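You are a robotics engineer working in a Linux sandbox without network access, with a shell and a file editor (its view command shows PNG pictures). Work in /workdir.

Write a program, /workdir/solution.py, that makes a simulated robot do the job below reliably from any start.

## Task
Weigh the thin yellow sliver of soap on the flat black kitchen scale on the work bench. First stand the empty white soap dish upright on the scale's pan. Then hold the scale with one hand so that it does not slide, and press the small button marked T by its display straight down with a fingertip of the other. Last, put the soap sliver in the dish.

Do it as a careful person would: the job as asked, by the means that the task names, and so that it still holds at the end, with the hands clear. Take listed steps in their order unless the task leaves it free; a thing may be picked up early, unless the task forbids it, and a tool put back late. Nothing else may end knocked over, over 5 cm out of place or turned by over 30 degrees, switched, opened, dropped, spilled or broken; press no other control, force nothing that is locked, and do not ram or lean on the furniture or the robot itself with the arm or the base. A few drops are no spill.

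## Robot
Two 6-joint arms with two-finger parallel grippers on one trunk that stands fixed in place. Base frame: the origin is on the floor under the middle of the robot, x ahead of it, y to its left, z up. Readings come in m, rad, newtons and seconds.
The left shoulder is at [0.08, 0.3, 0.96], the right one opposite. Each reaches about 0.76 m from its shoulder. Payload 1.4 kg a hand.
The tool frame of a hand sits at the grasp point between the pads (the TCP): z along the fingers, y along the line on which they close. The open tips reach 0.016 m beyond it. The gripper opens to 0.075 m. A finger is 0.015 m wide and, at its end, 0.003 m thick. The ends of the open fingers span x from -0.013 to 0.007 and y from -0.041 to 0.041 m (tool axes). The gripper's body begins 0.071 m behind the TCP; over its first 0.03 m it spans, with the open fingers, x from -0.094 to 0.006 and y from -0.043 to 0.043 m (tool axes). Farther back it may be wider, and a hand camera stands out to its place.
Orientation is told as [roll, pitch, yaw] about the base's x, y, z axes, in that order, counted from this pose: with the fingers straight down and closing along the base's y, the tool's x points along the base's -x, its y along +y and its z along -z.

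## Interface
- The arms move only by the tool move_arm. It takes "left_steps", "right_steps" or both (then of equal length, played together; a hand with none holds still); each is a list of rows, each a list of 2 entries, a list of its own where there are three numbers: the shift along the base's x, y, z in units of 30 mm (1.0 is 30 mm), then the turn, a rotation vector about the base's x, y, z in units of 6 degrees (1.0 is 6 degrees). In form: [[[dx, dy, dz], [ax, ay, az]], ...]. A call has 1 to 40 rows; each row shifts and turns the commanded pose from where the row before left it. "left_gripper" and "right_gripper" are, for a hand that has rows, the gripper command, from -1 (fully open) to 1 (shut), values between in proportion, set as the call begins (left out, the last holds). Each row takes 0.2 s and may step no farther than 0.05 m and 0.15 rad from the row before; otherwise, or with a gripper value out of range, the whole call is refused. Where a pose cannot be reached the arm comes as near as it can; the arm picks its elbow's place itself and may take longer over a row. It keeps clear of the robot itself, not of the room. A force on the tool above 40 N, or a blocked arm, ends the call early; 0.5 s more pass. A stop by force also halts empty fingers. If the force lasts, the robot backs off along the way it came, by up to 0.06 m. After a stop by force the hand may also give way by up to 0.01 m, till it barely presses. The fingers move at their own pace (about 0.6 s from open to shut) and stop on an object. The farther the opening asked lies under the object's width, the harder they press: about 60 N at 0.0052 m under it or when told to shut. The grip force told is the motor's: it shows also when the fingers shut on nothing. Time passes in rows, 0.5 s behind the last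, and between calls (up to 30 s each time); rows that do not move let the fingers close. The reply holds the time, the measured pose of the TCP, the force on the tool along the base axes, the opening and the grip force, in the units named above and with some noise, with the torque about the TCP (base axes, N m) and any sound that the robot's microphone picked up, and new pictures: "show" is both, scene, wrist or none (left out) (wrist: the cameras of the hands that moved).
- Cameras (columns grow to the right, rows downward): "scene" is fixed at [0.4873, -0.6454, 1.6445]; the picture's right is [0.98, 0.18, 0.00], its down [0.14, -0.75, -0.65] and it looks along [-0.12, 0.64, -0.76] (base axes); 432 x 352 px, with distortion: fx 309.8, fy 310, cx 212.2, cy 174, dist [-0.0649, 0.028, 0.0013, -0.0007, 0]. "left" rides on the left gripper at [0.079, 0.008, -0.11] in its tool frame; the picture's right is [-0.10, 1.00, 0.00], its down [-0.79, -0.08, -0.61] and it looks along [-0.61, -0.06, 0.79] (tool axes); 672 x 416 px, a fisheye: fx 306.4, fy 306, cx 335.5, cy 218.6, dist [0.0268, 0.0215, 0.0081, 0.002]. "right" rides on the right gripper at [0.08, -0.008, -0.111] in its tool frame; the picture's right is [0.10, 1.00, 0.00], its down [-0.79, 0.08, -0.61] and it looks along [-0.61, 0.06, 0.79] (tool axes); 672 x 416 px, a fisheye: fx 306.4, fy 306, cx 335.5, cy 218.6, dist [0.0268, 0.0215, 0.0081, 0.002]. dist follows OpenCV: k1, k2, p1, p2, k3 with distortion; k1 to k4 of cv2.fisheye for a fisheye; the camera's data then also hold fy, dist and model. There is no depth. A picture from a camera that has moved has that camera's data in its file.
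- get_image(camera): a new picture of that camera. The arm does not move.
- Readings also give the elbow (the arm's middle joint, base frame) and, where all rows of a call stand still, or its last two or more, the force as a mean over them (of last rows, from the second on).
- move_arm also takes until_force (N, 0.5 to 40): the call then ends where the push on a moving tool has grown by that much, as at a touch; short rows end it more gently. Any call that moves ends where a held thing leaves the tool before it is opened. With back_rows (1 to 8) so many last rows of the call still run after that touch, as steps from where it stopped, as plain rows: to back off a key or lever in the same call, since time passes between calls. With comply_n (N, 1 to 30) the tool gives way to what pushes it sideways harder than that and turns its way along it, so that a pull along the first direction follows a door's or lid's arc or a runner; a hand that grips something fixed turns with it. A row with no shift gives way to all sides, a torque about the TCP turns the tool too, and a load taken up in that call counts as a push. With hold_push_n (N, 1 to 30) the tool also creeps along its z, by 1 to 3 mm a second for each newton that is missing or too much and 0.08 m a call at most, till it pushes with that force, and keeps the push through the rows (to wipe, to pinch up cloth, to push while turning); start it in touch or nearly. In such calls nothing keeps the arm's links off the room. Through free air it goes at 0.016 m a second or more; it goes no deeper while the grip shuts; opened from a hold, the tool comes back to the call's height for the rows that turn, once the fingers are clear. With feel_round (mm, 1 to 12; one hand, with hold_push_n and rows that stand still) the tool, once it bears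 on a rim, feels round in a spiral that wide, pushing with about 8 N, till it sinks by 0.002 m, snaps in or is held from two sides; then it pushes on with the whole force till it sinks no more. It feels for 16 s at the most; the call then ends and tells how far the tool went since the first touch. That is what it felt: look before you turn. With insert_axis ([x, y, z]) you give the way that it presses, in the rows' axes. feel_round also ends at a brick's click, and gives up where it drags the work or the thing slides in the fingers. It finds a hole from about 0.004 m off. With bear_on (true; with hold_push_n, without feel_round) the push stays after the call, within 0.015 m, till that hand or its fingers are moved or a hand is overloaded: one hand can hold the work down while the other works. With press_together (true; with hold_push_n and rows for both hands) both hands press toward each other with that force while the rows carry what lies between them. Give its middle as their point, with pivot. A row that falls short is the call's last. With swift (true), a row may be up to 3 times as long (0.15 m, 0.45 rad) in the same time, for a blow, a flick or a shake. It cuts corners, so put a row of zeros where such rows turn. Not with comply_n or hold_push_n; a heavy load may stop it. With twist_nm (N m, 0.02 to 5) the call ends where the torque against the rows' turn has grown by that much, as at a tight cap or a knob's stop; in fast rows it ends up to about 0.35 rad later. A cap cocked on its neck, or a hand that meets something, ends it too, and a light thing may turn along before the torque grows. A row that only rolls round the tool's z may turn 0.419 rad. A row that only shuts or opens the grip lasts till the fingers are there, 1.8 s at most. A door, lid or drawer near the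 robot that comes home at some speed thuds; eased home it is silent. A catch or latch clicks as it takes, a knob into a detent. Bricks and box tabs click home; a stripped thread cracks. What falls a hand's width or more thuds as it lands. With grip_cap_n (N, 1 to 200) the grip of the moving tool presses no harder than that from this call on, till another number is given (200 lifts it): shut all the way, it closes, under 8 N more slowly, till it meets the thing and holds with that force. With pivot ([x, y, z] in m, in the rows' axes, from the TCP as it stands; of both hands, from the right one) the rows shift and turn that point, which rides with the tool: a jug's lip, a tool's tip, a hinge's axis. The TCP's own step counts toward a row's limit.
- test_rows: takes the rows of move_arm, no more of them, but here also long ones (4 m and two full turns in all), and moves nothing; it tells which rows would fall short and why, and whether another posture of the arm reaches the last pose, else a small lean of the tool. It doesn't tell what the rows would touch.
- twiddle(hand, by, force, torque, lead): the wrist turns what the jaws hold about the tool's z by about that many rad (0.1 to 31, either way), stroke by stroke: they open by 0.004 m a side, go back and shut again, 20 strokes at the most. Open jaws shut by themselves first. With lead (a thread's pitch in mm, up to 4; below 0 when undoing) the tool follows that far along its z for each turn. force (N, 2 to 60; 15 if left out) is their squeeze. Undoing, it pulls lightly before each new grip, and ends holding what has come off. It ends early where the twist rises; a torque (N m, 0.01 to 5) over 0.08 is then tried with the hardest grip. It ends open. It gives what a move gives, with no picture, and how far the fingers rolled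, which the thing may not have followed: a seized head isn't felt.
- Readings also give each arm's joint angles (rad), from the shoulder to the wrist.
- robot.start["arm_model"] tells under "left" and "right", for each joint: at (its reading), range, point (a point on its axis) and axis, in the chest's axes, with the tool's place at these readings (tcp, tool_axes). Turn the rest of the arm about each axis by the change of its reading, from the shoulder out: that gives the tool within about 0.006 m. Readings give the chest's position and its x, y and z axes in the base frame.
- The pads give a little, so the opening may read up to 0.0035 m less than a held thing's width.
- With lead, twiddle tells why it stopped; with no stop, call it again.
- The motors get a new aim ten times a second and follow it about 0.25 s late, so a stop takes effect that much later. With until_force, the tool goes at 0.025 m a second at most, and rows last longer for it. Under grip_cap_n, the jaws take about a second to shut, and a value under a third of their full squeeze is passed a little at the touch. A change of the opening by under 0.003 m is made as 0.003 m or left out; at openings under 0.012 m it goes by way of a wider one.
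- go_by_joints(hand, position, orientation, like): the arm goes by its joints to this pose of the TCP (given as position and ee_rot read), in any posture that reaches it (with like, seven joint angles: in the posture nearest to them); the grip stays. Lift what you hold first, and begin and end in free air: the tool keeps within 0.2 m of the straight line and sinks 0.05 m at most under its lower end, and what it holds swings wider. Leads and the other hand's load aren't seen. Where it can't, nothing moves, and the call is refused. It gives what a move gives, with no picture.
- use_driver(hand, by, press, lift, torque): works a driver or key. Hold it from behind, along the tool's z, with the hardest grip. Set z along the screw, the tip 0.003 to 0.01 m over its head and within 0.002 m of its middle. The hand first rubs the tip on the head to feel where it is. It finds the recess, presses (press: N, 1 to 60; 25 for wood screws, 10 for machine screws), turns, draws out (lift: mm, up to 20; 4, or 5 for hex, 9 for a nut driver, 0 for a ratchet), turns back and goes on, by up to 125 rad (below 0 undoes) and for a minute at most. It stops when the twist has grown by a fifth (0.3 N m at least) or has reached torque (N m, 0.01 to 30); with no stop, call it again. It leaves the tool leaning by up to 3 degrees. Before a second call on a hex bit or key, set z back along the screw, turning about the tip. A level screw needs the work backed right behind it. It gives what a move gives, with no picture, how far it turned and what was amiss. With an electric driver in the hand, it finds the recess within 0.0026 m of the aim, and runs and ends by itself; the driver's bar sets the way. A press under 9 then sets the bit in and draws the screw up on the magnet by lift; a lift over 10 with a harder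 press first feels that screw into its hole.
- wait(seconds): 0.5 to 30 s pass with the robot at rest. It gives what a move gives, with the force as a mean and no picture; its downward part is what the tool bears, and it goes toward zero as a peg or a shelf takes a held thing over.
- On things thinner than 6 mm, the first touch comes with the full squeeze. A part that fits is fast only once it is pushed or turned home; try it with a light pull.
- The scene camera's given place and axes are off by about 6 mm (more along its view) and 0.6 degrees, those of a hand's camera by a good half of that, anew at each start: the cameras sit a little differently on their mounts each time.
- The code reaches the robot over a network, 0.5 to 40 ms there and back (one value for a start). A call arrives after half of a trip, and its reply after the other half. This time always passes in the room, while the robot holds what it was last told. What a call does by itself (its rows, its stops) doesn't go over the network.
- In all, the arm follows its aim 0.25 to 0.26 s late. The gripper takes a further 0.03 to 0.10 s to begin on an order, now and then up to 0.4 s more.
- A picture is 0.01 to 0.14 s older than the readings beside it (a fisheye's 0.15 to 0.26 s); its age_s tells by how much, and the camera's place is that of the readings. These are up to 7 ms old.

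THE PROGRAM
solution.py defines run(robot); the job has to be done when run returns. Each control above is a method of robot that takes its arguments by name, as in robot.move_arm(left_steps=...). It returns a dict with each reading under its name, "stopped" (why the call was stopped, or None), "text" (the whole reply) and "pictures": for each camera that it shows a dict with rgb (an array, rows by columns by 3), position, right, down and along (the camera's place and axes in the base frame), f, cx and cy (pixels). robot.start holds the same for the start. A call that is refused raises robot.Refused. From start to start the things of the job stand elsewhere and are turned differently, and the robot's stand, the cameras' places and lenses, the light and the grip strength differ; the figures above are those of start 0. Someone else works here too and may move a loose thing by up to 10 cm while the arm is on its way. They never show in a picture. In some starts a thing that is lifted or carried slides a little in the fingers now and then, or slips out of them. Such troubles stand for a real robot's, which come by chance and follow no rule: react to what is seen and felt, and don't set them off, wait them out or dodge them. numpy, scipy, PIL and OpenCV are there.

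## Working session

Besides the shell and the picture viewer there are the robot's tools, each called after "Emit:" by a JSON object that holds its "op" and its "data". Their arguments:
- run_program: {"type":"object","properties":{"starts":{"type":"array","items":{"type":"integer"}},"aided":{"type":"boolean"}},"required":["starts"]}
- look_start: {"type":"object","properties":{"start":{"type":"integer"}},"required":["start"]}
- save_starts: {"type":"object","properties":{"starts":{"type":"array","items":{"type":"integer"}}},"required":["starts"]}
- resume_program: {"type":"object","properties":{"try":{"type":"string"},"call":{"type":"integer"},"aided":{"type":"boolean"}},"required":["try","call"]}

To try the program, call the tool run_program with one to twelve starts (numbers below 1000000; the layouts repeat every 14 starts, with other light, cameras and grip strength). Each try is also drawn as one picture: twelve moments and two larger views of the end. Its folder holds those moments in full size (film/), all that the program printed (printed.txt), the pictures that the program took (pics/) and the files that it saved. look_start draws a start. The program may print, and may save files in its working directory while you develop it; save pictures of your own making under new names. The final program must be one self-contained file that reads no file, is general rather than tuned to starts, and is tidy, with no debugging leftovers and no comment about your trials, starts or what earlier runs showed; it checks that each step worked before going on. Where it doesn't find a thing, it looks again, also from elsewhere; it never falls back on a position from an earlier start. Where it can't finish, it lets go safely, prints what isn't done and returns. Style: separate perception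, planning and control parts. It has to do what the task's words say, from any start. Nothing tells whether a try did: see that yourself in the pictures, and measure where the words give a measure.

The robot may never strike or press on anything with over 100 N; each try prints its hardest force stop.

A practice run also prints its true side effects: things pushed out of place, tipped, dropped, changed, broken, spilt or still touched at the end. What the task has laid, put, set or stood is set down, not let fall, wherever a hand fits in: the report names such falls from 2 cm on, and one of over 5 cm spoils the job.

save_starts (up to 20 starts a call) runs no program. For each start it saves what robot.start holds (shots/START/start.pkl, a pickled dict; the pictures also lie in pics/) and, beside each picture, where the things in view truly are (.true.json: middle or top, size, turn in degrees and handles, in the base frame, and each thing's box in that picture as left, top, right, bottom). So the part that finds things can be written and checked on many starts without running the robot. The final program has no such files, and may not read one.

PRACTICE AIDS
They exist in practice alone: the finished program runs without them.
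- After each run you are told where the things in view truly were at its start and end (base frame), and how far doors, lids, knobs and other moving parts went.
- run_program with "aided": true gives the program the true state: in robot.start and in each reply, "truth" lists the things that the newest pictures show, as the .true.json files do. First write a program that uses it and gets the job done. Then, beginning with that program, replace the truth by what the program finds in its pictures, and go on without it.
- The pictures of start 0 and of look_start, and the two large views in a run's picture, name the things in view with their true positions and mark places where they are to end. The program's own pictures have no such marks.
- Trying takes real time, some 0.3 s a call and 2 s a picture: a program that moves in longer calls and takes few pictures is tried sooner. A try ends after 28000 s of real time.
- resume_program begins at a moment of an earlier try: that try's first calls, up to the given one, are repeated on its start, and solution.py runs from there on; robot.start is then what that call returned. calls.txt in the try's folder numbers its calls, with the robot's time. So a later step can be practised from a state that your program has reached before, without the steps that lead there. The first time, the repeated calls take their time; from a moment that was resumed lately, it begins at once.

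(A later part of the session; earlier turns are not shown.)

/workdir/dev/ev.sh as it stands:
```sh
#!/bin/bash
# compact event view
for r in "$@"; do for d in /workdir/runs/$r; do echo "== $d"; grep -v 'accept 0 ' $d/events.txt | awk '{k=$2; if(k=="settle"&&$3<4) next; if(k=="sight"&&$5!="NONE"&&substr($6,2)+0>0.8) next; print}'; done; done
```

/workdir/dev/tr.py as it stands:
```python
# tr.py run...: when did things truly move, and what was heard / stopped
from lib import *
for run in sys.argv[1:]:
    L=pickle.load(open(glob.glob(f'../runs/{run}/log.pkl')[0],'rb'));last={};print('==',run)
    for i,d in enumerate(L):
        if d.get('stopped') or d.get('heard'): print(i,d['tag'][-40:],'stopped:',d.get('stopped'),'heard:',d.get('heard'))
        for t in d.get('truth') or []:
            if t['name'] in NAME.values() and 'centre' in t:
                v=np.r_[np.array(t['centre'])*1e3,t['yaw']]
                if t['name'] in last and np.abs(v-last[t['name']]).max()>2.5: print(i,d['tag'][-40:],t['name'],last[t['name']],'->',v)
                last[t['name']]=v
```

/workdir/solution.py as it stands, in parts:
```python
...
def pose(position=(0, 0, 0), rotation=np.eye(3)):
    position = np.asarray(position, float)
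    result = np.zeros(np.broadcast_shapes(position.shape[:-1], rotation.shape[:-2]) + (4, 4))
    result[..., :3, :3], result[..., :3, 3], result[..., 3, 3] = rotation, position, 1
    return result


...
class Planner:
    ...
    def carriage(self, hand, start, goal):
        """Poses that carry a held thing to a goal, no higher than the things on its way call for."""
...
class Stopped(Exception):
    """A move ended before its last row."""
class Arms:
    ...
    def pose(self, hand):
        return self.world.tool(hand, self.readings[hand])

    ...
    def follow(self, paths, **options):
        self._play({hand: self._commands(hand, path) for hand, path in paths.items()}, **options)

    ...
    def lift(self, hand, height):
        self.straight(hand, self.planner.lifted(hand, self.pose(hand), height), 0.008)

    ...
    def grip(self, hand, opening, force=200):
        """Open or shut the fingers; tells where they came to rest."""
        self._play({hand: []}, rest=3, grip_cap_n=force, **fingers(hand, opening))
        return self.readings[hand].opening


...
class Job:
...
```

Emit:
{"op": "run_program", "data": {"starts": [28,29,30,31,32,33,34,35,36,37,38,39], "aided": true}}

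```text
start 28: the program ran to its end; ended at 150 s after 95 calls; force stops 0; side effects: none; picture: runs/013_start28/film.png
truly, at the start (base frame, m): soap dish middle [0.493, 0.178, 0.883], turned -13.0 degrees; kitchen scale pan top [0.538, -0.07, 0.878], turned -90.0 degrees; kitchen scale middle [0.52, -0.07, 0.869], turned -90.0 degrees; kitchen scale tare button middle [0.434, -0.125, 0.879], slid to -0.0 (shut 0.0, open 0.002); soap sliver middle [0.422, -0.364, 0.866], turned 126.0 degrees; soap dish top [0.493, 0.178, 0.865], turned -13.0 degrees; folded glasses middle [0.66, 0.34, 0.881], turned -98.0 degrees; measuring jug middle [0.7, 0.15, 0.932], turned -170.0 degrees; rechargeable battery middle [0.65, -0.22, 0.885], turned 90.0 degrees; rechargeable battery middle [0.67, -0.27, 0.885], turned 90.0 degrees; pegs drawer middle [0.532, 0.57, 0.665], slid to 0.0 (shut 0.0, open 0.35); silver bangle middle [0.77, 0.35, 0.865], turned 90.0 degrees; rechargeable battery middle [0.67, -0.17, 0.885], turned 90.0 degrees; rechargeable battery middle [0.65, -0.12, 0.885], turned 90.0 degrees; dental drawer middle [0.532, -0.05, 0.665], slid to 0.0 (shut 0.0, open 0.35); carbon monoxide alarm middle [0.701, -0.381, 0.899], turned -100.0 degrees
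truly, at the end (base frame, m): soap dish middle [0.539, -0.07, 0.901], turned 22.0 degrees; kitchen scale pan top [0.538, -0.07, 0.878], turned -90.0 degrees; kitchen scale middle [0.52, -0.07, 0.869], turned -90.0 degrees; kitchen scale tare button middle [0.434, -0.125, 0.879], slid to -0.0 (shut 0.0, open 0.002); soap sliver middle [0.54, -0.068, 0.888], turned -156.0 degrees; soap dish top [0.539, -0.07, 0.883], turned 22.0 degrees; folded glasses middle [0.66, 0.34, 0.881], turned -98.0 degrees
truly, parts that move: kitchen scale tare button slides from 0 (shut) to 2 (open) mm: -0 at the start, -0 to 2 on the way, -0 at the end; pegs drawer slides from 0 (shut) to 350 (open) mm: 0 at the start, 0 to 0 on the way, 0 at the end; dental drawer slides from 0 (shut) to 350 (open) mm: 0 at the start, 0 to 0 on the way, 0 at the end; ultrasonic start button slides from 0 (shut) to 3 (open) mm: -0 at the start, -0 to -0 on the way, -0 at the end; alarm test button slides from 0 (shut) to 3 (open) mm: -0 at the start, -0 to -0 on the way, -0 at the end; alarm battery contact slides from 0 (shut) to 2 (open) mm: -0 at the start, -0 to -0 on the way, -0 at the end; alarm battery cover turns from 0 (shut) to 165 (open) degrees: 165 at the start, 165 to 165 on the way, 165 at the end
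Done: the soap lies in the dish on the tared scale.

start 29: the program ran to its end; ended at 149 s after 91 calls; force stops 0; side effects: none; picture: runs/013_start29/film.png
truly, at the start (base frame, m): soap dish middle [0.459, 0.213, 0.883], turned -54.0 degrees; kitchen scale pan top [0.561, 0.0, 0.878], turned -79.0 degrees; kitchen scale middle [0.543, -0.004, 0.869], turned -79.0 degrees; kitchen scale tare button middle [0.469, -0.075, 0.879], slid to -0.0 (shut 0.0, open 0.002); soap sliver middle [0.529, -0.315, 0.866], turned -110.0 degrees; soap dish top [0.459, 0.213, 0.865], turned -54.0 degrees; rechargeable battery middle [0.7, -0.17, 0.885], turned 90.0 degrees; rechargeable battery middle [0.72, -0.22, 0.885], turned 90.0 degrees; carbon monoxide alarm middle [0.751, -0.331, 0.899], turned -100.0 degrees; alarm test button middle [0.753, -0.312, 0.937], slid to -0.0 (shut 0.0, open 0.003); refill pot middle [0.73, -0.46, 0.9], turned 90.0 degrees; rechargeable battery middle [0.72, -0.12, 0.885], turned 90.0 degrees; rechargeable battery middle [0.7, -0.07, 0.885], turned 90.0 degrees; travel pot middle [0.71, -0.545, 0.892], turned 90.0 degrees; folded glasses middle [0.71, 0.39, 0.881], turned -98.0 degrees; dental drawer middle [0.582, 0.0, 0.665], slid to 0.0 (shut 0.0, open 0.35)
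truly, at the end (base frame, m): soap dish middle [0.558, -0.002, 0.901], turned -151.0 degrees; kitchen scale pan top [0.561, 0.0, 0.878], turned -79.0 degrees; kitchen scale middle [0.543, -0.004, 0.869], turned -79.0 degrees; kitchen scale tare button middle [0.469, -0.075, 0.879], slid to -0.0 (shut 0.0, open 0.002); soap sliver middle [0.555, -0.003, 0.888], turned -149.0 degrees; soap dish top [0.558, -0.002, 0.883], turned -151.0 degrees
truly, parts that move: kitchen scale tare button slides from 0 (shut) to 2 (open) mm: -0 at the start, -0 to 2 on the way, -0 at the end; alarm test button slides from 0 (shut) to 3 (open) mm: -0 at the start, -0 to -0 on the way, -0 at the end; dental drawer slides from 0 (shut) to 350 (open) mm: 0 at the start, 0 to 0 on the way, 0 at the end; alarm battery contact slides from 0 (shut) to 2 (open) mm: -0 at the start, -0 to -0 on the way, -0 at the end; alarm battery cover turns from 0 (shut) to 165 (open) degrees: 165 at the start, 165 to 165 on the way, 165 at the end
Done: the soap lies in the dish on the tared scale.

start 30: the program ran to its end; ended at 142 s after 90 calls; force stops 0; side effects: none; picture: runs/013_start30/film.png
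truly, at the start (base frame, m): soap dish middle [0.519, 0.19, 0.883], turned -84.0 degrees; kitchen scale pan top [0.527, -0.06, 0.878], turned -68.0 degrees; kitchen scale middle [0.51, -0.067, 0.869], turned -68.0 degrees; kitchen scale tare button middle [0.451, -0.15, 0.879], slid to -0.0 (shut 0.0, open 0.002); soap sliver middle [0.441, -0.311, 0.866], turned 20.0 degrees; soap dish top [0.519, 0.19, 0.865], turned -84.0 degrees; folded glasses middle [0.71, 0.34, 0.881], turned -98.0 degrees; rechargeable battery middle [0.7, -0.22, 0.885], turned 90.0 degrees; rechargeable battery middle [0.72, -0.27, 0.885], turned 90.0 degrees; rechargeable battery middle [0.72, -0.17, 0.885], turned 90.0 degrees; rechargeable battery middle [0.7, -0.12, 0.885], turned 90.0 degrees; carbon monoxide alarm middle [0.751, -0.381, 0.899], turned -100.0 degrees; alarm test button middle [0.753, -0.362, 0.937], slid to -0.0 (shut 0.0, open 0.003); dental drawer middle [0.582, -0.05, 0.665], slid to 0.0 (shut 0.0, open 0.35); refill pot middle [0.73, -0.51, 0.9], turned 90.0 degrees; rechargeable battery middle [0.72, -0.07, 0.885], turned 90.0 degrees
truly, at the end (base frame, m): soap dish middle [0.531, -0.065, 0.901], turned -146.0 degrees; kitchen scale pan top [0.527, -0.06, 0.878], turned -68.0 degrees; kitchen scale middle [0.51, -0.067, 0.869], turned -68.0 degrees; kitchen scale tare button middle [0.451, -0.15, 0.879], slid to -0.0 (shut 0.0, open 0.002); soap sliver middle [0.532, -0.062, 0.888], turned 35.0 degrees; soap dish top [0.531, -0.065, 0.883], turned -146.0 degrees
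truly, parts that move: kitchen scale tare button slides from 0 (shut) to 2 (open) mm: -0 at the start, -0 to 2 on the way, -0 at the end; alarm test button slides from 0 (shut) to 3 (open) mm: -0 at the start, -0 to -0 on the way, -0 at the end; dental drawer slides from 0 (shut) to 350 (open) mm: 0 at the start, 0 to 0 on the way, 0 at the end; alarm battery contact slides from 0 (shut) to 2 (open) mm: -0 at the start, -0 to -0 on the way, -0 at the end; alarm battery cover turns from 0 (shut) to 165 (open) degrees: 165 at the start, 165 to 165 on the way, 165 at the end
Done: the soap lies in the dish on the tared scale.

start 31: the program ran to its end; ended at 137 s after 86 calls; force stops 0; side effects: none; picture: runs/013_start31/film.png
truly, at the start (base frame, m): soap dish middle [0.415, 0.151, 0.883], turned 45.0 degrees; kitchen scale pan top [0.515, -0.06, 0.878], turned -103.0 degrees; kitchen scale middle [0.497, -0.056, 0.869], turned -103.0 degrees; kitchen scale tare button middle [0.401, -0.09, 0.879], slid to -0.0 (shut 0.0, open 0.002); soap sliver middle [0.45, -0.33, 0.866], turned 51.0 degrees; soap dish top [0.415, 0.151, 0.865], turned 45.0 degrees; folded glasses middle [0.66, 0.34, 0.881], turned -98.0 degrees; rechargeable battery middle [0.65, -0.22, 0.885], turned 90.0 degrees; rechargeable battery middle [0.67, -0.27, 0.885], turned 90.0 degrees; rechargeable battery middle [0.67, -0.17, 0.885], turned 90.0 degrees; rechargeable battery middle [0.65, -0.12, 0.885], turned 90.0 degrees; carbon monoxide alarm middle [0.701, -0.381, 0.899], turned -100.0 degrees; alarm test button middle [0.703, -0.362, 0.937], slid to -0.0 (shut 0.0, open 0.003); measuring jug middle [0.7, 0.15, 0.932], turned -170.0 degrees; refill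 pot middle [0.68, -0.51, 0.9], turned 90.0 degrees; rechargeable battery middle [0.67, -0.07, 0.885], turned 90.0 degrees
truly, at the end (base frame, m): soap dish middle [0.512, -0.061, 0.901], turned 31.0 degrees; kitchen scale pan top [0.515, -0.06, 0.878], turned -103.0 degrees; kitchen scale middle [0.497, -0.056, 0.869], turned -103.0 degrees; kitchen scale tare button middle [0.401, -0.09, 0.879], slid to -0.0 (shut 0.0, open 0.002); soap sliver middle [0.511, -0.061, 0.888], turned 34.0 degrees; soap dish top [0.512, -0.061, 0.883], turned 31.0 degrees; folded glasses middle [0.66, 0.34, 0.881], turned -98.0 degrees
truly, parts that move: kitchen scale tare button slides from 0 (shut) to 2 (open) mm: -0 at the start, -0 to 2 on the way, -0 at the end; alarm test button slides from 0 (shut) to 3 (open) mm: -0 at the start, -0 to -0 on the way, -0 at the end; dental drawer slides from 0 (shut) to 350 (open) mm: 0 at the start, 0 to 0 on the way, 0 at the end; tester probe arm turns from 0 (shut) to 105 (open) degrees: 100 at the start, 100 to 100 on the way, 100 at the end; alarm battery contact slides from 0 (shut) to 2 (open) mm: -0 at the start, -0 to -0 on the way, -0 at the end; alarm battery cover turns from 0 (shut) to 165 (open) degrees: 165 at the start, 165 to 165 on the way, 165 at the end; tester contact slides from 0 (shut) to 2 (open) mm: -0 at the start, -0 to -0 on the way, -0 at the end
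Done: the soap lies in the dish on the tared scale.

start 32: the program ran to its end; ended at 133 s after 86 calls; force stops 0; side effects: none; picture: runs/013_start32/film.png
truly, at the start (base frame, m): soap dish middle [0.485, 0.149, 0.883], turned 97.0 degrees; kitchen scale pan top [0.538, -0.02, 0.878], turned -90.0 degrees; kitchen scale middle [0.52, -0.02, 0.869], turned -90.0 degrees; kitchen scale tare button middle [0.434, -0.075, 0.879], slid to -0.0 (shut 0.0, open 0.002); soap sliver middle [0.41, -0.186, 0.866], turned 26.0 degrees; soap dish top [0.485, 0.149, 0.865], turned 97.0 degrees; folded glasses middle [0.66, 0.39, 0.881], turned -98.0 degrees; rechargeable battery middle [0.67, -0.22, 0.885], turned 90.0 degrees; rechargeable battery middle [0.65, -0.17, 0.885], turned 90.0 degrees; carbon monoxide alarm middle [0.701, -0.331, 0.899], turned -100.0 degrees; alarm test button middle [0.703, -0.312, 0.937], slid to -0.0 (shut 0.0, open 0.003); refill pot middle [0.68, -0.46, 0.9], turned 90.0 degrees; rechargeable battery middle [0.67, -0.12, 0.885], turned 90.0 degrees; measuring jug middle [0.7, 0.2, 0.932], turned -170.0 degrees; rechargeable battery middle [0.65, -0.07, 0.885], turned 90.0 degrees; travel pot middle [0.66, -0.545, 0.892], turned 90.0 degrees
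truly, at the end (base frame, m): soap dish middle [0.541, -0.024, 0.901], turned 34.0 degrees; kitchen scale pan top [0.538, -0.02, 0.878], turned -90.0 degrees; kitchen scale middle [0.52, -0.02, 0.869], turned -90.0 degrees; kitchen scale tare button middle [0.434, -0.075, 0.879], slid to -0.0 (shut 0.0, open 0.002); soap sliver middle [0.542, -0.023, 0.888], turned 32.0 degrees; soap dish top [0.541, -0.024, 0.883], turned 34.0 degrees; folded glasses middle [0.66, 0.39, 0.881], turned -98.0 degrees; refill pot middle [0.68, -0.46, 0.9], turned 90.0 degrees; travel pot middle [0.66, -0.545, 0.892], turned 90.0 degrees
truly, parts that move: kitchen scale tare button slides from 0 (shut) to 2 (open) mm: -0 at the start, -0 to 2 on the way, -0 at the end; alarm test button slides from 0 (shut) to 3 (open) mm: -0 at the start, -0 to -0 on the way, -0 at the end; dental drawer slides from 0 (shut) to 350 (open) mm: 0 at the start, 0 to 0 on the way, 0 at the end; alarm battery contact slides from 0 (shut) to 2 (open) mm: -0 at the start, -0 to -0 on the way, -0 at the end; alarm battery cover turns from 0 (shut) to 165 (open) degrees: 165 at the start, 165 to 165 on the way, 165 at the end; tester contact slides from 0 (shut) to 2 (open) mm: -0 at the start, -0 to -0 on the way, -0 at the end
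Done: the soap lies in the dish on the tared scale.

start 33: the program ran to its end; ended at 140 s after 90 calls; force stops 0; side effects: none; picture: runs/013_start33/film.png
truly, at the start (base frame, m): soap dish middle [0.479, 0.207, 0.883], turned 44.0 degrees; kitchen scale pan top [0.478, -0.1, 0.878], turned -56.0 degrees; kitchen scale middle [0.463, -0.11, 0.869], turned -56.0 degrees; kitchen scale tare button middle [0.423, -0.204, 0.879], slid to -0.0 (shut 0.0, open 0.002); soap sliver middle [0.612, -0.398, 0.866], turned -2.0 degrees; soap dish top [0.479, 0.207, 0.865], turned 44.0 degrees; folded glasses middle [0.66, 0.34, 0.881], turned -98.0 degrees; rechargeable battery middle [0.65, -0.22, 0.885], turned 90.0 degrees; rechargeable battery middle [0.67, -0.27, 0.885], turned 90.0 degrees; rechargeable battery middle [0.67, -0.17, 0.885], turned 90.0 degrees; rechargeable battery middle [0.65, -0.12, 0.885], turned 90.0 degrees; carbon monoxide alarm middle [0.701, -0.381, 0.899], turned -100.0 degrees; alarm test button middle [0.703, -0.362, 0.937], slid to -0.0 (shut 0.0, open 0.003); measuring jug middle [0.7, 0.15, 0.932], turned -170.0 degrees; refill pot middle [0.68, -0.51, 0.9], turned 90.0 degrees; rechargeable battery middle [0.67, -0.07, 0.885], turned 90.0 degrees
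truly, at the end (base frame, m): soap dish middle [0.481, -0.106, 0.901], turned 25.0 degrees; kitchen scale pan top [0.478, -0.1, 0.878], turned -56.0 degrees; kitchen scale middle [0.463, -0.11, 0.869], turned -56.0 degrees; kitchen scale tare button middle [0.423, -0.204, 0.879], slid to -0.0 (shut 0.0, open 0.002); soap sliver middle [0.48, -0.103, 0.888], turned 24.0 degrees; soap dish top [0.481, -0.106, 0.883], turned 25.0 degrees; folded glasses middle [0.66, 0.34, 0.881], turned -98.0 degrees
truly, parts that move: kitchen scale tare button slides from 0 (shut) to 2 (open) mm: -0 at the start, -0 to 2 on the way, -0 at the end; alarm test button slides from 0 (shut) to 3 (open) mm: -0 at the start, -0 to -0 on the way, -0 at the end; dental drawer slides from 0 (shut) to 350 (open) mm: 0 at the start, 0 to 0 on the way, 0 at the end; ultrasonic start button slides from 0 (shut) to 3 (open) mm: -0 at the start, -0 to -0 on the way, -0 at the end; alarm battery cover turns from 0 (shut) to 165 (open) degrees: 165 at the start, 165 to 165 on the way, 165 at the end; teal toothbrush button slides from 0 (shut) to 3 (open) mm: -0 at the start, -0 to -0 on the way, -0 at the end
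Done: the soap lies in the dish on the tared scale.

start 34: the program ran to its end; ended at 147 s after 88 calls; force stops 0; side effects: none; picture: runs/013_start34/film.png
truly, at the start (base frame, m): soap dish middle [0.517, 0.347, 0.883], turned -70.0 degrees; kitchen scale pan top [0.555, -0.042, 0.878], turned -93.0 degrees; kitchen scale middle [0.537, -0.041, 0.869], turned -93.0 degrees; kitchen scale tare button middle [0.448, -0.092, 0.879], slid to -0.0 (shut 0.0, open 0.002); soap sliver middle [0.565, -0.199, 0.866], turned -74.0 degrees; soap dish top [0.517, 0.347, 0.865], turned -70.0 degrees; rechargeable battery middle [0.72, -0.17, 0.885], turned 90.0 degrees; refill pot middle [0.73, -0.41, 0.9], turned 90.0 degrees; rechargeable battery middle [0.7, -0.12, 0.885], turned 90.0 degrees; carbon monoxide alarm middle [0.751, -0.281, 0.899], turned -100.0 degrees; alarm test button middle [0.753, -0.262, 0.937], slid to -0.0 (shut 0.0, open 0.003); travel pot middle [0.71, -0.495, 0.892], turned 90.0 degrees; pegs drawer middle [0.582, 0.67, 0.665], slid to 0.0 (shut 0.0, open 0.35); plasters drawer middle [0.582, -0.57, 0.665], slid to 0.0 (shut 0.0, open 0.35); rechargeable battery middle [0.72, -0.07, 0.885], turned 90.0 degrees; folded glasses middle [0.71, 0.44, 0.881], turned -98.0 degrees
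truly, at the end (base frame, m): soap dish middle [0.554, -0.044, 0.901], turned -150.0 degrees; kitchen scale pan top [0.555, -0.042, 0.878], turned -93.0 degrees; kitchen scale middle [0.537, -0.041, 0.869], turned -93.0 degrees; kitchen scale tare button middle [0.448, -0.092, 0.879], slid to -0.0 (shut 0.0, open 0.002); soap sliver middle [0.552, -0.044, 0.888], turned 26.0 degrees; soap dish top [0.554, -0.044, 0.883], turned -150.0 degrees
truly, parts that move: kitchen scale tare button slides from 0 (shut) to 2 (open) mm: -0 at the start, -0 to 2 on the way, -0 at the end; alarm test button slides from 0 (shut) to 3 (open) mm: -0 at the start, -0 to -0 on the way, -0 at the end; pegs drawer slides from 0 (shut) to 350 (open) mm: 0 at the start, 0 to 0 on the way, 0 at the end; plasters drawer slides from 0 (shut) to 350 (open) mm: 0 at the start, 0 to 0 on the way, 0 at the end; ultrasonic start button slides from 0 (shut) to 3 (open) mm: -0 at the start, -0 to -0 on the way, -0 at the end; dental drawer slides from 0 (shut) to 350 (open) mm: 0 at the start, 0 to 0 on the way, 0 at the end; alarm battery contact slides from 0 (shut) to 2 (open) mm: -0 at the start, -0 to -0 on the way, -0 at the end; alarm battery cover turns from 0 (shut) to 165 (open) degrees: 165 at the start, 165 to 165 on the way, 165 at the end
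Done: the soap lies in the dish on the tared scale.

start 35: the program ran to its end; ended at 146 s after 96 calls; force stops 0; side effects: none; picture: runs/013_start35/film.png
truly, at the start (base frame, m): soap dish middle [0.362, 0.23, 0.883], turned -161.0 degrees; kitchen scale pan top [0.488, -0.02, 0.878], turned -90.0 degrees; kitchen scale middle [0.47, -0.02, 0.869], turned -90.0 degrees; kitchen scale tare button middle [0.384, -0.075, 0.879], slid to -0.0 (shut 0.0, open 0.002); soap sliver middle [0.42, -0.251, 0.866], turned -115.0 degrees; soap dish top [0.362, 0.23, 0.865], turned -161.0 degrees; folded glasses middle [0.61, 0.39, 0.881], turned -98.0 degrees; measuring jug middle [0.65, 0.2, 0.932], turned -170.0 degrees; gum shield middle [0.713, 0.306, 0.867], turned 110.0 degrees; silver bangle middle [0.72, 0.4, 0.865], turned 90.0 degrees; ultrasonic start button middle [0.797, 0.32, 0.91], slid to -0.0 (shut 0.0, open 0.003); rechargeable battery middle [0.6, -0.17, 0.885], turned 90.0 degrees; rechargeable battery middle [0.62, -0.22, 0.885], turned 90.0 degrees; rechargeable battery middle [0.62, -0.02, 0.885], turned 90.0 degrees; carbon monoxide alarm middle [0.651, -0.331, 0.899], turned -100.0 degrees; refill pot middle [0.63, -0.46, 0.9], turned 90.0 degrees
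truly, at the end (base frame, m): soap dish middle [0.492, -0.022, 0.901], turned -151.0 degrees; kitchen scale pan top [0.488, -0.02, 0.878], turned -90.0 degrees; kitchen scale middle [0.47, -0.02, 0.869], turned -90.0 degrees; kitchen scale tare button middle [0.384, -0.075, 0.879], slid to -0.0 (shut 0.0, open 0.002); soap sliver middle [0.495, -0.021, 0.888], turned -149.0 degrees; soap dish top [0.492, -0.022, 0.883], turned -151.0 degrees; folded glasses middle [0.61, 0.39, 0.881], turned -98.0 degrees; refill pot middle [0.63, -0.46, 0.9], turned 90.0 degrees; travel pot middle [0.61, -0.545, 0.892], turned 90.0 degrees; carbon monoxide alarm middle [0.651, -0.331, 0.899], turned -100.0 degrees
truly, parts that move: kitchen scale tare button slides from 0 (shut) to 2 (open) mm: -0 at the start, -0 to 2 on the way, -0 at the end; ultrasonic start button slides from 0 (shut) to 3 (open) mm: -0 at the start, -0 to -0 on the way, -0 at the end; dental drawer slides from 0 (shut) to 350 (open) mm: 0 at the start, 0 to 0 on the way, 0 at the end; steriliser button slides from 0 (shut) to 3 (open) mm: -0 at the start, -0 to -0 on the way, -0 at the end; alarm test button slides from 0 (shut) to 3 (open) mm: -0 at the start, -0 to -0 on the way, -0 at the end; alarm battery contact slides from 0 (shut) to 2 (open) mm: -0 at the start, -0 to -0 on the way, -0 at the end; alarm battery cover turns from 0 (shut) to 165 (open) degrees: 165 at the start, 165 to 165 on the way, 165 at the end; teal toothbrush button slides from 0 (shut) to 3 (open) mm: -0 at the start, -0 to -0 on the way, -0 at the end
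Done: the soap lies in the dish on the tared scale.

start 36: the program ran to its end; ended at 141 s after 91 calls; force stops 0; side effects: none; picture: runs/013_start36/film.png
truly, at the start (base frame, m): soap dish middle [0.509, 0.152, 0.883], turned -2.0 degrees; kitchen scale pan top [0.588, -0.02, 0.878], turned -90.0 degrees; kitchen scale middle [0.57, -0.02, 0.869], turned -90.0 degrees; kitchen scale tare button middle [0.484, -0.075, 0.879], slid to -0.0 (shut 0.0, open 0.002); soap sliver middle [0.529, -0.185, 0.866], turned -22.0 degrees; soap dish top [0.509, 0.152, 0.865], turned -2.0 degrees; folded glasses middle [0.71, 0.39, 0.881], turned -98.0 degrees; rechargeable battery middle [0.7, -0.17, 0.885], turned 90.0 degrees; rechargeable battery middle [0.72, -0.22, 0.885], turned 90.0 degrees; carbon monoxide alarm middle [0.751, -0.331, 0.899], turned -100.0 degrees; alarm test button middle [0.753, -0.312, 0.937], slid to -0.0 (shut 0.0, open 0.003); refill pot middle [0.73, -0.46, 0.9], turned 90.0 degrees; rechargeable battery middle [0.72, -0.12, 0.885], turned 90.0 degrees; measuring jug middle [0.75, 0.2, 0.932], turned -170.0 degrees; rechargeable battery middle [0.7, -0.07, 0.885], turned 90.0 degrees; travel pot middle [0.71, -0.545, 0.892], turned 90.0 degrees
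truly, at the end (base frame, m): soap dish middle [0.591, -0.021, 0.901], turned 23.0 degrees; kitchen scale pan top [0.588, -0.02, 0.878], turned -90.0 degrees; kitchen scale middle [0.57, -0.02, 0.869], turned -90.0 degrees; kitchen scale tare button middle [0.484, -0.075, 0.879], slid to -0.0 (shut 0.0, open 0.002); soap sliver middle [0.589, -0.02, 0.888], turned 24.0 degrees; soap dish top [0.591, -0.021, 0.883], turned 23.0 degrees
truly, parts that move: kitchen scale tare button slides from 0 (shut) to 2 (open) mm: -0 at the start, -0 to 2 on the way, -0 at the end; alarm test button slides from 0 (shut) to 3 (open) mm: -0 at the start, -0 to -0 on the way, -0 at the end; dental drawer slides from 0 (shut) to 350 (open) mm: 0 at the start, 0 to 0 on the way, 0 at the end; alarm battery contact slides from 0 (shut) to 2 (open) mm: -0 at the start, -0 to -0 on the way, -0 at the end; alarm battery cover turns from 0 (shut) to 165 (open) degrees: 165 at the start, 165 to 165 on the way, 165 at the end; tester probe arm turns from 0 (shut) to 105 (open) degrees: 100 at the start, 100 to 100 on the way, 100 at the end
Done: the soap lies in the dish on the tared scale.

start 37: the program ran to its end; ended at 139 s after 90 calls; force stops 0; side effects: none; picture: runs/013_start37/film.png
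truly, at the start (base frame, m): soap dish middle [0.458, 0.232, 0.883], turned -23.0 degrees; kitchen scale pan top [0.503, -0.071, 0.878], turned -78.0 degrees; kitchen scale middle [0.485, -0.075, 0.869], turned -78.0 degrees; kitchen scale tare button middle [0.413, -0.147, 0.879], slid to -0.0 (shut 0.0, open 0.002); soap sliver middle [0.46, -0.292, 0.866], turned -106.0 degrees; soap dish top [0.458, 0.232, 0.865], turned -23.0 degrees; rechargeable battery middle [0.65, -0.22, 0.885], turned 90.0 degrees; rechargeable battery middle [0.67, -0.27, 0.885], turned 90.0 degrees; rechargeable battery middle [0.67, -0.17, 0.885], turned 90.0 degrees; carbon monoxide alarm middle [0.701, -0.381, 0.899], turned -100.0 degrees; rechargeable battery middle [0.65, -0.12, 0.885], turned 90.0 degrees; alarm test button middle [0.703, -0.362, 0.937], slid to -0.0 (shut 0.0, open 0.003); folded glasses middle [0.66, 0.34, 0.881], turned -98.0 degrees; refill pot middle [0.68, -0.51, 0.9], turned 90.0 degrees; rechargeable battery middle [0.67, -0.07, 0.885], turned 90.0 degrees; dental drawer middle [0.532, -0.05, 0.665], slid to 0.0 (shut 0.0, open 0.35)
truly, at the end (base frame, m): soap dish middle [0.505, -0.074, 0.901], turned 19.0 degrees; kitchen scale pan top [0.503, -0.071, 0.878], turned -78.0 degrees; kitchen scale middle [0.485, -0.075, 0.869], turned -78.0 degrees; kitchen scale tare button middle [0.413, -0.147, 0.879], slid to -0.0 (shut 0.0, open 0.002); soap sliver middle [0.505, -0.073, 0.888], turned -164.0 degrees; soap dish top [0.505, -0.074, 0.883], turned 19.0 degrees; folded glasses middle [0.66, 0.34, 0.881], turned -98.0 degrees
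truly, parts that move: kitchen scale tare button slides from 0 (shut) to 2 (open) mm: -0 at the start, -0 to 2 on the way, -0 at the end; alarm test button slides from 0 (shut) to 3 (open) mm: -0 at the start, -0 to -0 on the way, -0 at the end; dental drawer slides from 0 (shut) to 350 (open) mm: 0 at the start, 0 to 0 on the way, 0 at the end; ultrasonic start button slides from 0 (shut) to 3 (open) mm: -0 at the start, -0 to -0 on the way, -0 at the end; alarm battery contact slides from 0 (shut) to 2 (open) mm: -0 at the start, -0 to -0 on the way, -0 at the end; alarm battery cover turns from 0 (shut) to 165 (open) degrees: 165 at the start, 165 to 165 on the way, 165 at the end
Done: the soap lies in the dish on the tared scale.

start 38: the program ran to its end; ended at 147 s after 92 calls; force stops 0; side effects: none; picture: runs/013_start38/film.png
truly, at the start (base frame, m): soap dish middle [0.507, 0.18, 0.883], turned -62.0 degrees; kitchen scale pan top [0.555, -0.017, 0.878], turned -77.0 degrees; kitchen scale middle [0.537, -0.021, 0.869], turned -77.0 degrees; kitchen scale tare button middle [0.466, -0.094, 0.879], slid to -0.0 (shut 0.0, open 0.002); soap sliver middle [0.519, -0.181, 0.866], turned -132.0 degrees; soap dish top [0.507, 0.18, 0.865], turned -62.0 degrees; folded glasses middle [0.71, 0.39, 0.881], turned -98.0 degrees; rechargeable battery middle [0.7, -0.17, 0.885], turned 90.0 degrees; rechargeable battery middle [0.72, -0.22, 0.885], turned 90.0 degrees; carbon monoxide alarm middle [0.751, -0.331, 0.899], turned -100.0 degrees; alarm test button middle [0.753, -0.312, 0.937], slid to -0.0 (shut 0.0, open 0.003); refill pot middle [0.73, -0.46, 0.9], turned 90.0 degrees; measuring jug middle [0.75, 0.2, 0.932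], turned -170.0 degrees; rechargeable battery middle [0.72, -0.12, 0.885], turned 90.0 degrees; rechargeable battery middle [0.7, -0.07, 0.885], turned 90.0 degrees; travel pot middle [0.71, -0.545, 0.892], turned 90.0 degrees
truly, at the end (base frame, m): soap dish middle [0.553, -0.02, 0.901], turned -139.0 degrees; kitchen scale pan top [0.555, -0.017, 0.878], turned -77.0 degrees; kitchen scale middle [0.537, -0.021, 0.869], turned -77.0 degrees; kitchen scale tare button middle [0.466, -0.094, 0.879], slid to -0.0 (shut 0.0, open 0.002); soap sliver middle [0.557, -0.02, 0.888], turned -139.0 degrees; soap dish top [0.553, -0.02, 0.883], turned -139.0 degrees
truly, parts that move: kitchen scale tare button slides from 0 (shut) to 2 (open) mm: -0 at the start, -0 to 2 on the way, -0 at the end; alarm test button slides from 0 (shut) to 3 (open) mm: -0 at the start, -0 to -0 on the way, -0 at the end; dental drawer slides from 0 (shut) to 350 (open) mm: 0 at the start, 0 to 0 on the way, 0 at the end; alarm battery contact slides from 0 (shut) to 2 (open) mm: -0 at the start, -0 to -0 on the way, -0 at the end; alarm battery cover turns from 0 (shut) to 165 (open) degrees: 165 at the start, 165 to 165 on the way, 165 at the end
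Done: the soap lies in the dish on the tared scale.

start 39: the program ran to its end; ended at 180 s after 117 calls; force stops 0; side effects: none; picture: runs/013_start39/film.png
truly, at the start (base frame, m): soap dish middle [0.5, 0.258, 0.883], turned 4.0 degrees; kitchen scale pan top [0.491, -0.016, 0.878], turned -85.0 degrees; kitchen scale middle [0.473, -0.018, 0.869], turned -85.0 degrees; kitchen scale tare button middle [0.392, -0.081, 0.879], slid to -0.0 (shut 0.0, open 0.002); soap sliver middle [0.556, -0.245, 0.866], turned 58.0 degrees; soap dish top [0.5, 0.258, 0.865], turned 4.0 degrees; folded glasses middle [0.66, 0.39, 0.881], turned -98.0 degrees; rechargeable battery middle [0.65, -0.17, 0.885], turned 90.0 degrees; rechargeable battery middle [0.67, -0.22, 0.885], turned 90.0 degrees; carbon monoxide alarm middle [0.701, -0.331, 0.899], turned -100.0 degrees; alarm test button middle [0.703, -0.312, 0.937], slid to -0.0 (shut 0.0, open 0.003); rechargeable battery middle [0.67, -0.12, 0.885], turned 90.0 degrees; refill pot middle [0.68, -0.46, 0.9], turned 90.0 degrees; measuring jug middle [0.7, 0.2, 0.932], turned -170.0 degrees; rechargeable battery middle [0.65, -0.07, 0.885], turned 90.0 degrees; travel pot middle [0.66, -0.545, 0.892], turned 90.0 degrees
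truly, at the end (base frame, m): soap dish middle [0.491, -0.017, 0.901], turned 31.0 degrees; kitchen scale pan top [0.491, -0.016, 0.878], turned -85.0 degrees; kitchen scale middle [0.473, -0.018, 0.869], turned -85.0 degrees; kitchen scale tare button middle [0.392, -0.081, 0.879], slid to -0.0 (shut 0.0, open 0.002); soap sliver middle [0.492, -0.017, 0.888], turned 32.0 degrees; soap dish top [0.491, -0.017, 0.883], turned 31.0 degrees; folded glasses middle [0.66, 0.39, 0.881], turned -98.0 degrees
truly, parts that move: kitchen scale tare button slides from 0 (shut) to 2 (open) mm: -0 at the start, -0 to 2 on the way, -0 at the end; alarm test button slides from 0 (shut) to 3 (open) mm: -0 at the start, -0 to -0 on the way, -0 at the end; ultrasonic start button slides from 0 (shut) to 3 (open) mm: -0 at the start, -0 to -0 on the way, -0 at the end; dental drawer slides from 0 (shut) to 350 (open) mm: 0 at the start, 0 to 0 on the way, 0 at the end; alarm battery contact slides from 0 (shut) to 2 (open) mm: -0 at the start, -0 to -0 on the way, -0 at the end; alarm battery cover turns from 0 (shut) to 165 (open) degrees: 165 at the start, 165 to 165 on the way, 165 at the end; teal toothbrush button slides from 0 (shut) to 3 (open) mm: -0 at the start, -0 to -0 on the way, -0 at the end
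Trouble: stopped in row 6 (right hand): the held thing left the tool; the commanded pose is now the measured one
Done: the soap lies in the dish on the tared scale.
```

```bash
cd /workdir/dev; ./ev.sh '013_start39' | tail -32; OMP_NUM_THREADS=1 python tr.py 013_start39; for s in 28 29 30 31 32 33 34 35 36 37 38; do echo "-- $s"; grep -h 'NONE\|refit_held\|laying\|push' ../runs/013_start$s/events.txt | awk '{printf "%s | ", $0} END{print ""}' | sed 's/refit_held/rh/g; s/ F\[[^]]*\]//g; s/lead\[[^]]*\]//g; s/  */ /g'; done
```

```text
2 accept inf bench861.2
10 grip 6.1
13 refit_held True [ 25.4 -46.8  38.9] tilt3
16 refit_held True [ 25.4 -47.2  39.4] tilt0
20 touch_down True tip42.3 F[ 5.6 -4.   2.1] load18.3
22 grip 22.0
26 soap_in_dish False
31 sight left dish NONE
40 touch_down True tip20.0 F[ 0.7 -0.1  3.4]
41 push 9.0 clicks0 tip[-95.3  56.5  18. ] tilt45 F[ 1.7 -2.   6.9] lead[-34.6  32.9 -46. ]
53 touch_down True tip20.1 F[2.6 2.5 5.9]
54 push 7 clicks1 tip[-84.8 -55.5  19.7] tilt6 F[-2.8 -1.4  6.1] lead[ -4.8  -2.6 -17.2]
62 soap_in_dish False
62 display_is_zero True
66 accept 57 bench860.8
68 accept 12 bench860.7
78 touch_down True tip3.4 F[ 4.2 -1.5  7.9]
80 grip 39.5
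82 refit_held True [ 7.3  0.3 19.2] tilt0
82 laying [ 4. -0.  7.] pitch0 tool25
84 grip 27.7
88 soap_in_dish False
99 touch_down True tip3.0 F[ 4.4 -0.8  6. ]
101 grip 39.5
104 refit_held True [ 1.8  0.4 22. ] tilt1
104 laying [4. 0. 7.] pitch0 tool24
107 refit_held True [ 3.1  0.3 23. ] tilt3
107 laying [4. 0. 7.] pitch0 tool22
110 settle 4.5
113 grip 46.4
116 soap_in_dish True
116 display_is_zero False
== 013_start39
10 stand_dish.take.grip soap dish [500. 258. 883.   4.] -> [500. 255. 884.   7.]
11 stand_dish.take.straight soap dish [500. 255. 884.   7.] -> [499. 257. 903.   6.]
12 stand_dish.take.settle.straight soap dish [499. 257. 903.   6.] -> [501. 256. 912.   6.]
14 stand_dish.bring.carry soap dish [501. 256. 912.   6.] -> [487. -16. 919.  31.]
15 stand_dish.bring.carry.settle.straight soap dish [487. -16. 919.  31.] -> [490. -18. 920.  31.]
17 stand_dish.set_down.straight soap dish [490. -18. 920.  31.] -> [487. -16. 902.  31.]
52 ton.touch_scale.touch_down.sink.straight stopped: None heard: click
65 lay_soap.take.hover.visit.transit soap sliver [ 556. -245.  866.   58.] -> [ 540. -317.  866.   58.]
81 lay_soap.take.straight soap sliver [ 540. -317.  866.   58.] -> [ 540. -317.  890.   58.]
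83 lay_soap.bring.carry stopped: stopped in row 6 (right hand): the held thing left the tool; the commanded pose is now the measured one heard: None
83 lay_soap.bring.carry soap sliver [ 540. -317.  890.   58.] -> [ 533. -278.  866.   52.]
102 lay_soap.take.straight soap sliver [ 535. -280.  866.   51.] -> [ 534. -281.  889.   51.]
103 lay_soap.take.settle.straight soap sliver [ 534. -281.  889.   51.] -> [ 534. -280.  893.   51.]
105 lay_soap.bring.carry soap sliver [ 534. -280.  893.   51.] -> [489. -18. 953.  32.]
106 lay_soap.bring.carry.settle.straight soap sliver [489. -18. 953.  32.] -> [489. -18. 949.  32.]
108 lay_soap.straight soap sliver [489. -18. 949.  32.] -> [495. -16. 920.  31.]
109 lay_soap.settle.straight soap sliver [495. -16. 920.  31.] -> [491. -17. 915.  32.]
111 lay_soap.straight soap sliver [493. -18. 915.  32.] -> [494. -17. 891.  32.]
-- 28
17 rh True [19.4 44.9 40.5] tilt2 | 20 rh True [19.3 45.7 40.9] tilt1 | 45 push 9.0 clicks0 tip[-94.2 56.6 18.7] tilt45 | 58 push 7 clicks1 tip[-84.1 -55.6 18.2] tilt6 | 85 rh True [ 6.8 -0.1 19.2] tilt1 | 85 laying [ 4. -0. 9.1] pitch4 tool26 | 87 rh True [ 7.6 0. 18.3] tilt5 | 87 laying [4. 0. 9.1] pitch4 tool27 | 
-- 29
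12 rh True [19.6 49.2 41.1] tilt0 | 15 rh True [19.1 49.6 41.9] tilt0 | 40 push 9.0 clicks0 tip[-92.3 57.8 18.7] tilt45 | 53 push 7 clicks1 tip[-86.8 -54.9 16.4] tilt12 | 76 rh True [ 6.6 0.6 19.4] tilt1 | 76 laying [-8. 0. 11.1] pitch4 tool35 | 80 rh True [ 5.2 0.7 16.9] tilt3 | 80 laying [-4. 0. 13.] pitch0 tool34 | 
-- 30
13 rh True [23.6 48.1 38.7] tilt3 | 16 rh True [23.7 48.2 38.9] tilt0 | 42 push 9.0 clicks0 tip[-92.2 56.2 19.4] tilt43 | 57 push 7 clicks1 tip[-85.5 -55.6 17.4] tilt6 | 79 rh True [ 3.2 0.2 21.6] tilt0 | 79 laying [-4. -0. 9.1] pitch4 tool26 | 81 rh True [ 4.3 0.2 20. ] tilt4 | 81 laying [-4. -0. 9.1] pitch4 tool26 | 
-- 31
13 rh True [18. 48.5 39.3] tilt1 | 15 rh True [17.8 48.2 39.6] tilt0 | 30 sight left dish NONE | 38 push 9.0 clicks0 tip[-92.9 57.6 17.8] tilt45 | 51 push 7 clicks1 tip[-84.8 -53.8 23.5] tilt7 | 73 rh True [ 6.1 0.4 19.1] tilt1 | 73 laying [ 4. -0. 9.1] pitch4 tool26 | 75 rh True [ 6.6 0.5 19.6] tilt2 | 75 laying [-0. -0. 7.] pitch0 tool27 | 
-- 32
14 rh True [18.8 48.4 40.1] tilt2 | 17 rh True [18.8 48.2 40.4] tilt0 | 33 sight left dish NONE | 41 push 9.0 clicks0 tip[-96. 55.9 18.6] tilt45 | 53 push 7 clicks1 tip[-85.2 -54.4 18.4] tilt6 | 75 rh True [ 8.5 0.5 17.8] tilt0 | 75 laying [-4. -0. 9.] pitch0 tool30 | 77 rh True [ 9.3 0.3 16.6] tilt0 | 77 laying [-4. 0. 11.] pitch0 tool30 | 
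-- 33
13 rh True [22.3 45.8 41.5] tilt4 | 15 rh True [20.5 45.4 43.5] tilt2 | 41 push 9.0 clicks0 tip[-95.9 57.5 18.5] tilt42 | 55 push 7 clicks1 tip[-85.7 -54.7 20.2] tilt3 | 79 rh True [ 5. 0.2 21.5] tilt0 | 79 laying [ 4. -0. 9.1] pitch4 tool27 | 81 rh True [ 5.3 0.2 20.9] tilt4 | 81 laying [ 4. -0. 9.1] pitch4 tool26 | 
-- 34
14 rh True [22.5 48. 35.2] tilt1 | 16 rh True [19.8 48.9 38.1] tilt3 | 41 push 9.0 clicks0 tip[-93.8 57.5 18.5] tilt45 | 55 push 7 clicks1 tip[-87.1 -55.5 19.2] tilt9 | 77 rh True [ 6.1 -0.8 22.8] tilt1 | 77 laying [ 0. -0. 17.2] pitch12 tool32 | 79 rh True [ 6.5 -0.5 22.1] tilt12 | 79 laying [ 0. -0. 17.2] pitch12 tool32 | 
-- 35
14 rh True [ 24.7 -46.8 36.4] tilt3 | 16 rh True [ 24.8 -47.3 36.7] tilt0 | 34 sight left dish NONE | 42 push 9.0 clicks0 tip[-93.3 56.5 19.2] tilt45 | 55 push 7 clicks1 tip[-84.3 -55.2 20.2] tilt7 | 82 rh True [ 6. 0.2 20. ] tilt1 | 82 laying [ 4. -0. 9.1] pitch4 tool25 | 85 rh True [ 6.7 0.2 19.1] tilt5 | 85 laying [4. 0. 9.1] pitch4 tool26 | 
-- 36
13 rh True [21.3 45.5 41.1] tilt3 | 16 rh True [20.6 46. 42.5] tilt1 | 43 push 9.0 clicks0 tip[-92.4 57.3 18.7] tilt45 | 55 push 7 clicks1 tip[-86. -53.5 17.8] tilt15 | 78 rh True [10. 0.2 24. ] tilt11 | 78 laying [-0. 0. 15.3] pitch16 tool41 | 81 rh True [ 9.1 0.6 26.1] tilt16 | 81 laying [ 4. -0. 15.3] pitch16 tool41 | 
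-- 37
15 rh True [ 32.4 -43. 28.3] tilt0 | 18 rh True [ 32.3 -43.3 28.9] tilt0 | 43 push 9.0 clicks0 tip[-92.5 56.6 19.7] tilt43 | 54 push 7 clicks1 tip[-86.5 -55.8 16.9] tilt3 | 77 rh True [ 3.3 0.5 20.5] tilt1 | 77 laying [4. 0. 7.] pitch0 tool19 | 79 rh True [ 3.9 0.3 19.8] tilt0 | 79 laying [ 4. -0. 7.] pitch0 tool20 | 
-- 38
15 rh True [ 31. -49.2 34.3] tilt3 | 18 rh True [ 30.3 -46.1 36.4] tilt5 | 44 push 9.0 clicks0 tip[-93.8 56.1 17.5] tilt45 | 57 push 7 clicks1 tip[-85.7 -56.1 21.6] tilt12 | 80 rh True [ 3.6 0.3 21.5] tilt1 | 80 laying [ 0. 0. 19.1] pitch4 tool36 | 82 rh True [ 4.1 0.5 21.2] tilt4 | 82 laying [-8. -0. 11.1] pitch4 tool36 | 
```

```bash
cd /workdir/dev; cat > parts/s1_stage.py <<'E'

# ---- staged drop (development only)
STAGE=(Soap,0.05,0.13)
_carry=Job.carry
def carry(s,hand,goal):
    thing,in_tool=s.world.held[hand]
    if thing is STAGE[0] and not getattr(s,'staged',0):
        s.staged=1
        d=np.random.default_rng(int(s.arms.robot.start['pictures']['scene']['rgb'].sum())).uniform(*STAGE[1:])
        path=s.planner.carriage(hand,s.arms.pose(hand),goal)
        dist=np.linalg.norm(((path@in_tool)[:,:2,3]-(goal@in_tool)[:2,3]),axis=1)
        n=max(int((dist>d).sum()),2);print('staged drop at',round(dist[n-1],3))
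        s.arms.follow({hand:path[:n]})
        s.arms.grip(hand,s.arms.readings[hand].opening+0.016)
        s.arms.lift(hand,0.04)
        s.arms.grip(hand,0.0)
        raise Stopped('staged')
    return _carry(s,hand,goal)
Job.carry=carry
E
cat parts/p[1-5]_*.py parts/s1_stage.py parts/p9_dev.py > ../solution.py
```

```text
(no output)
```

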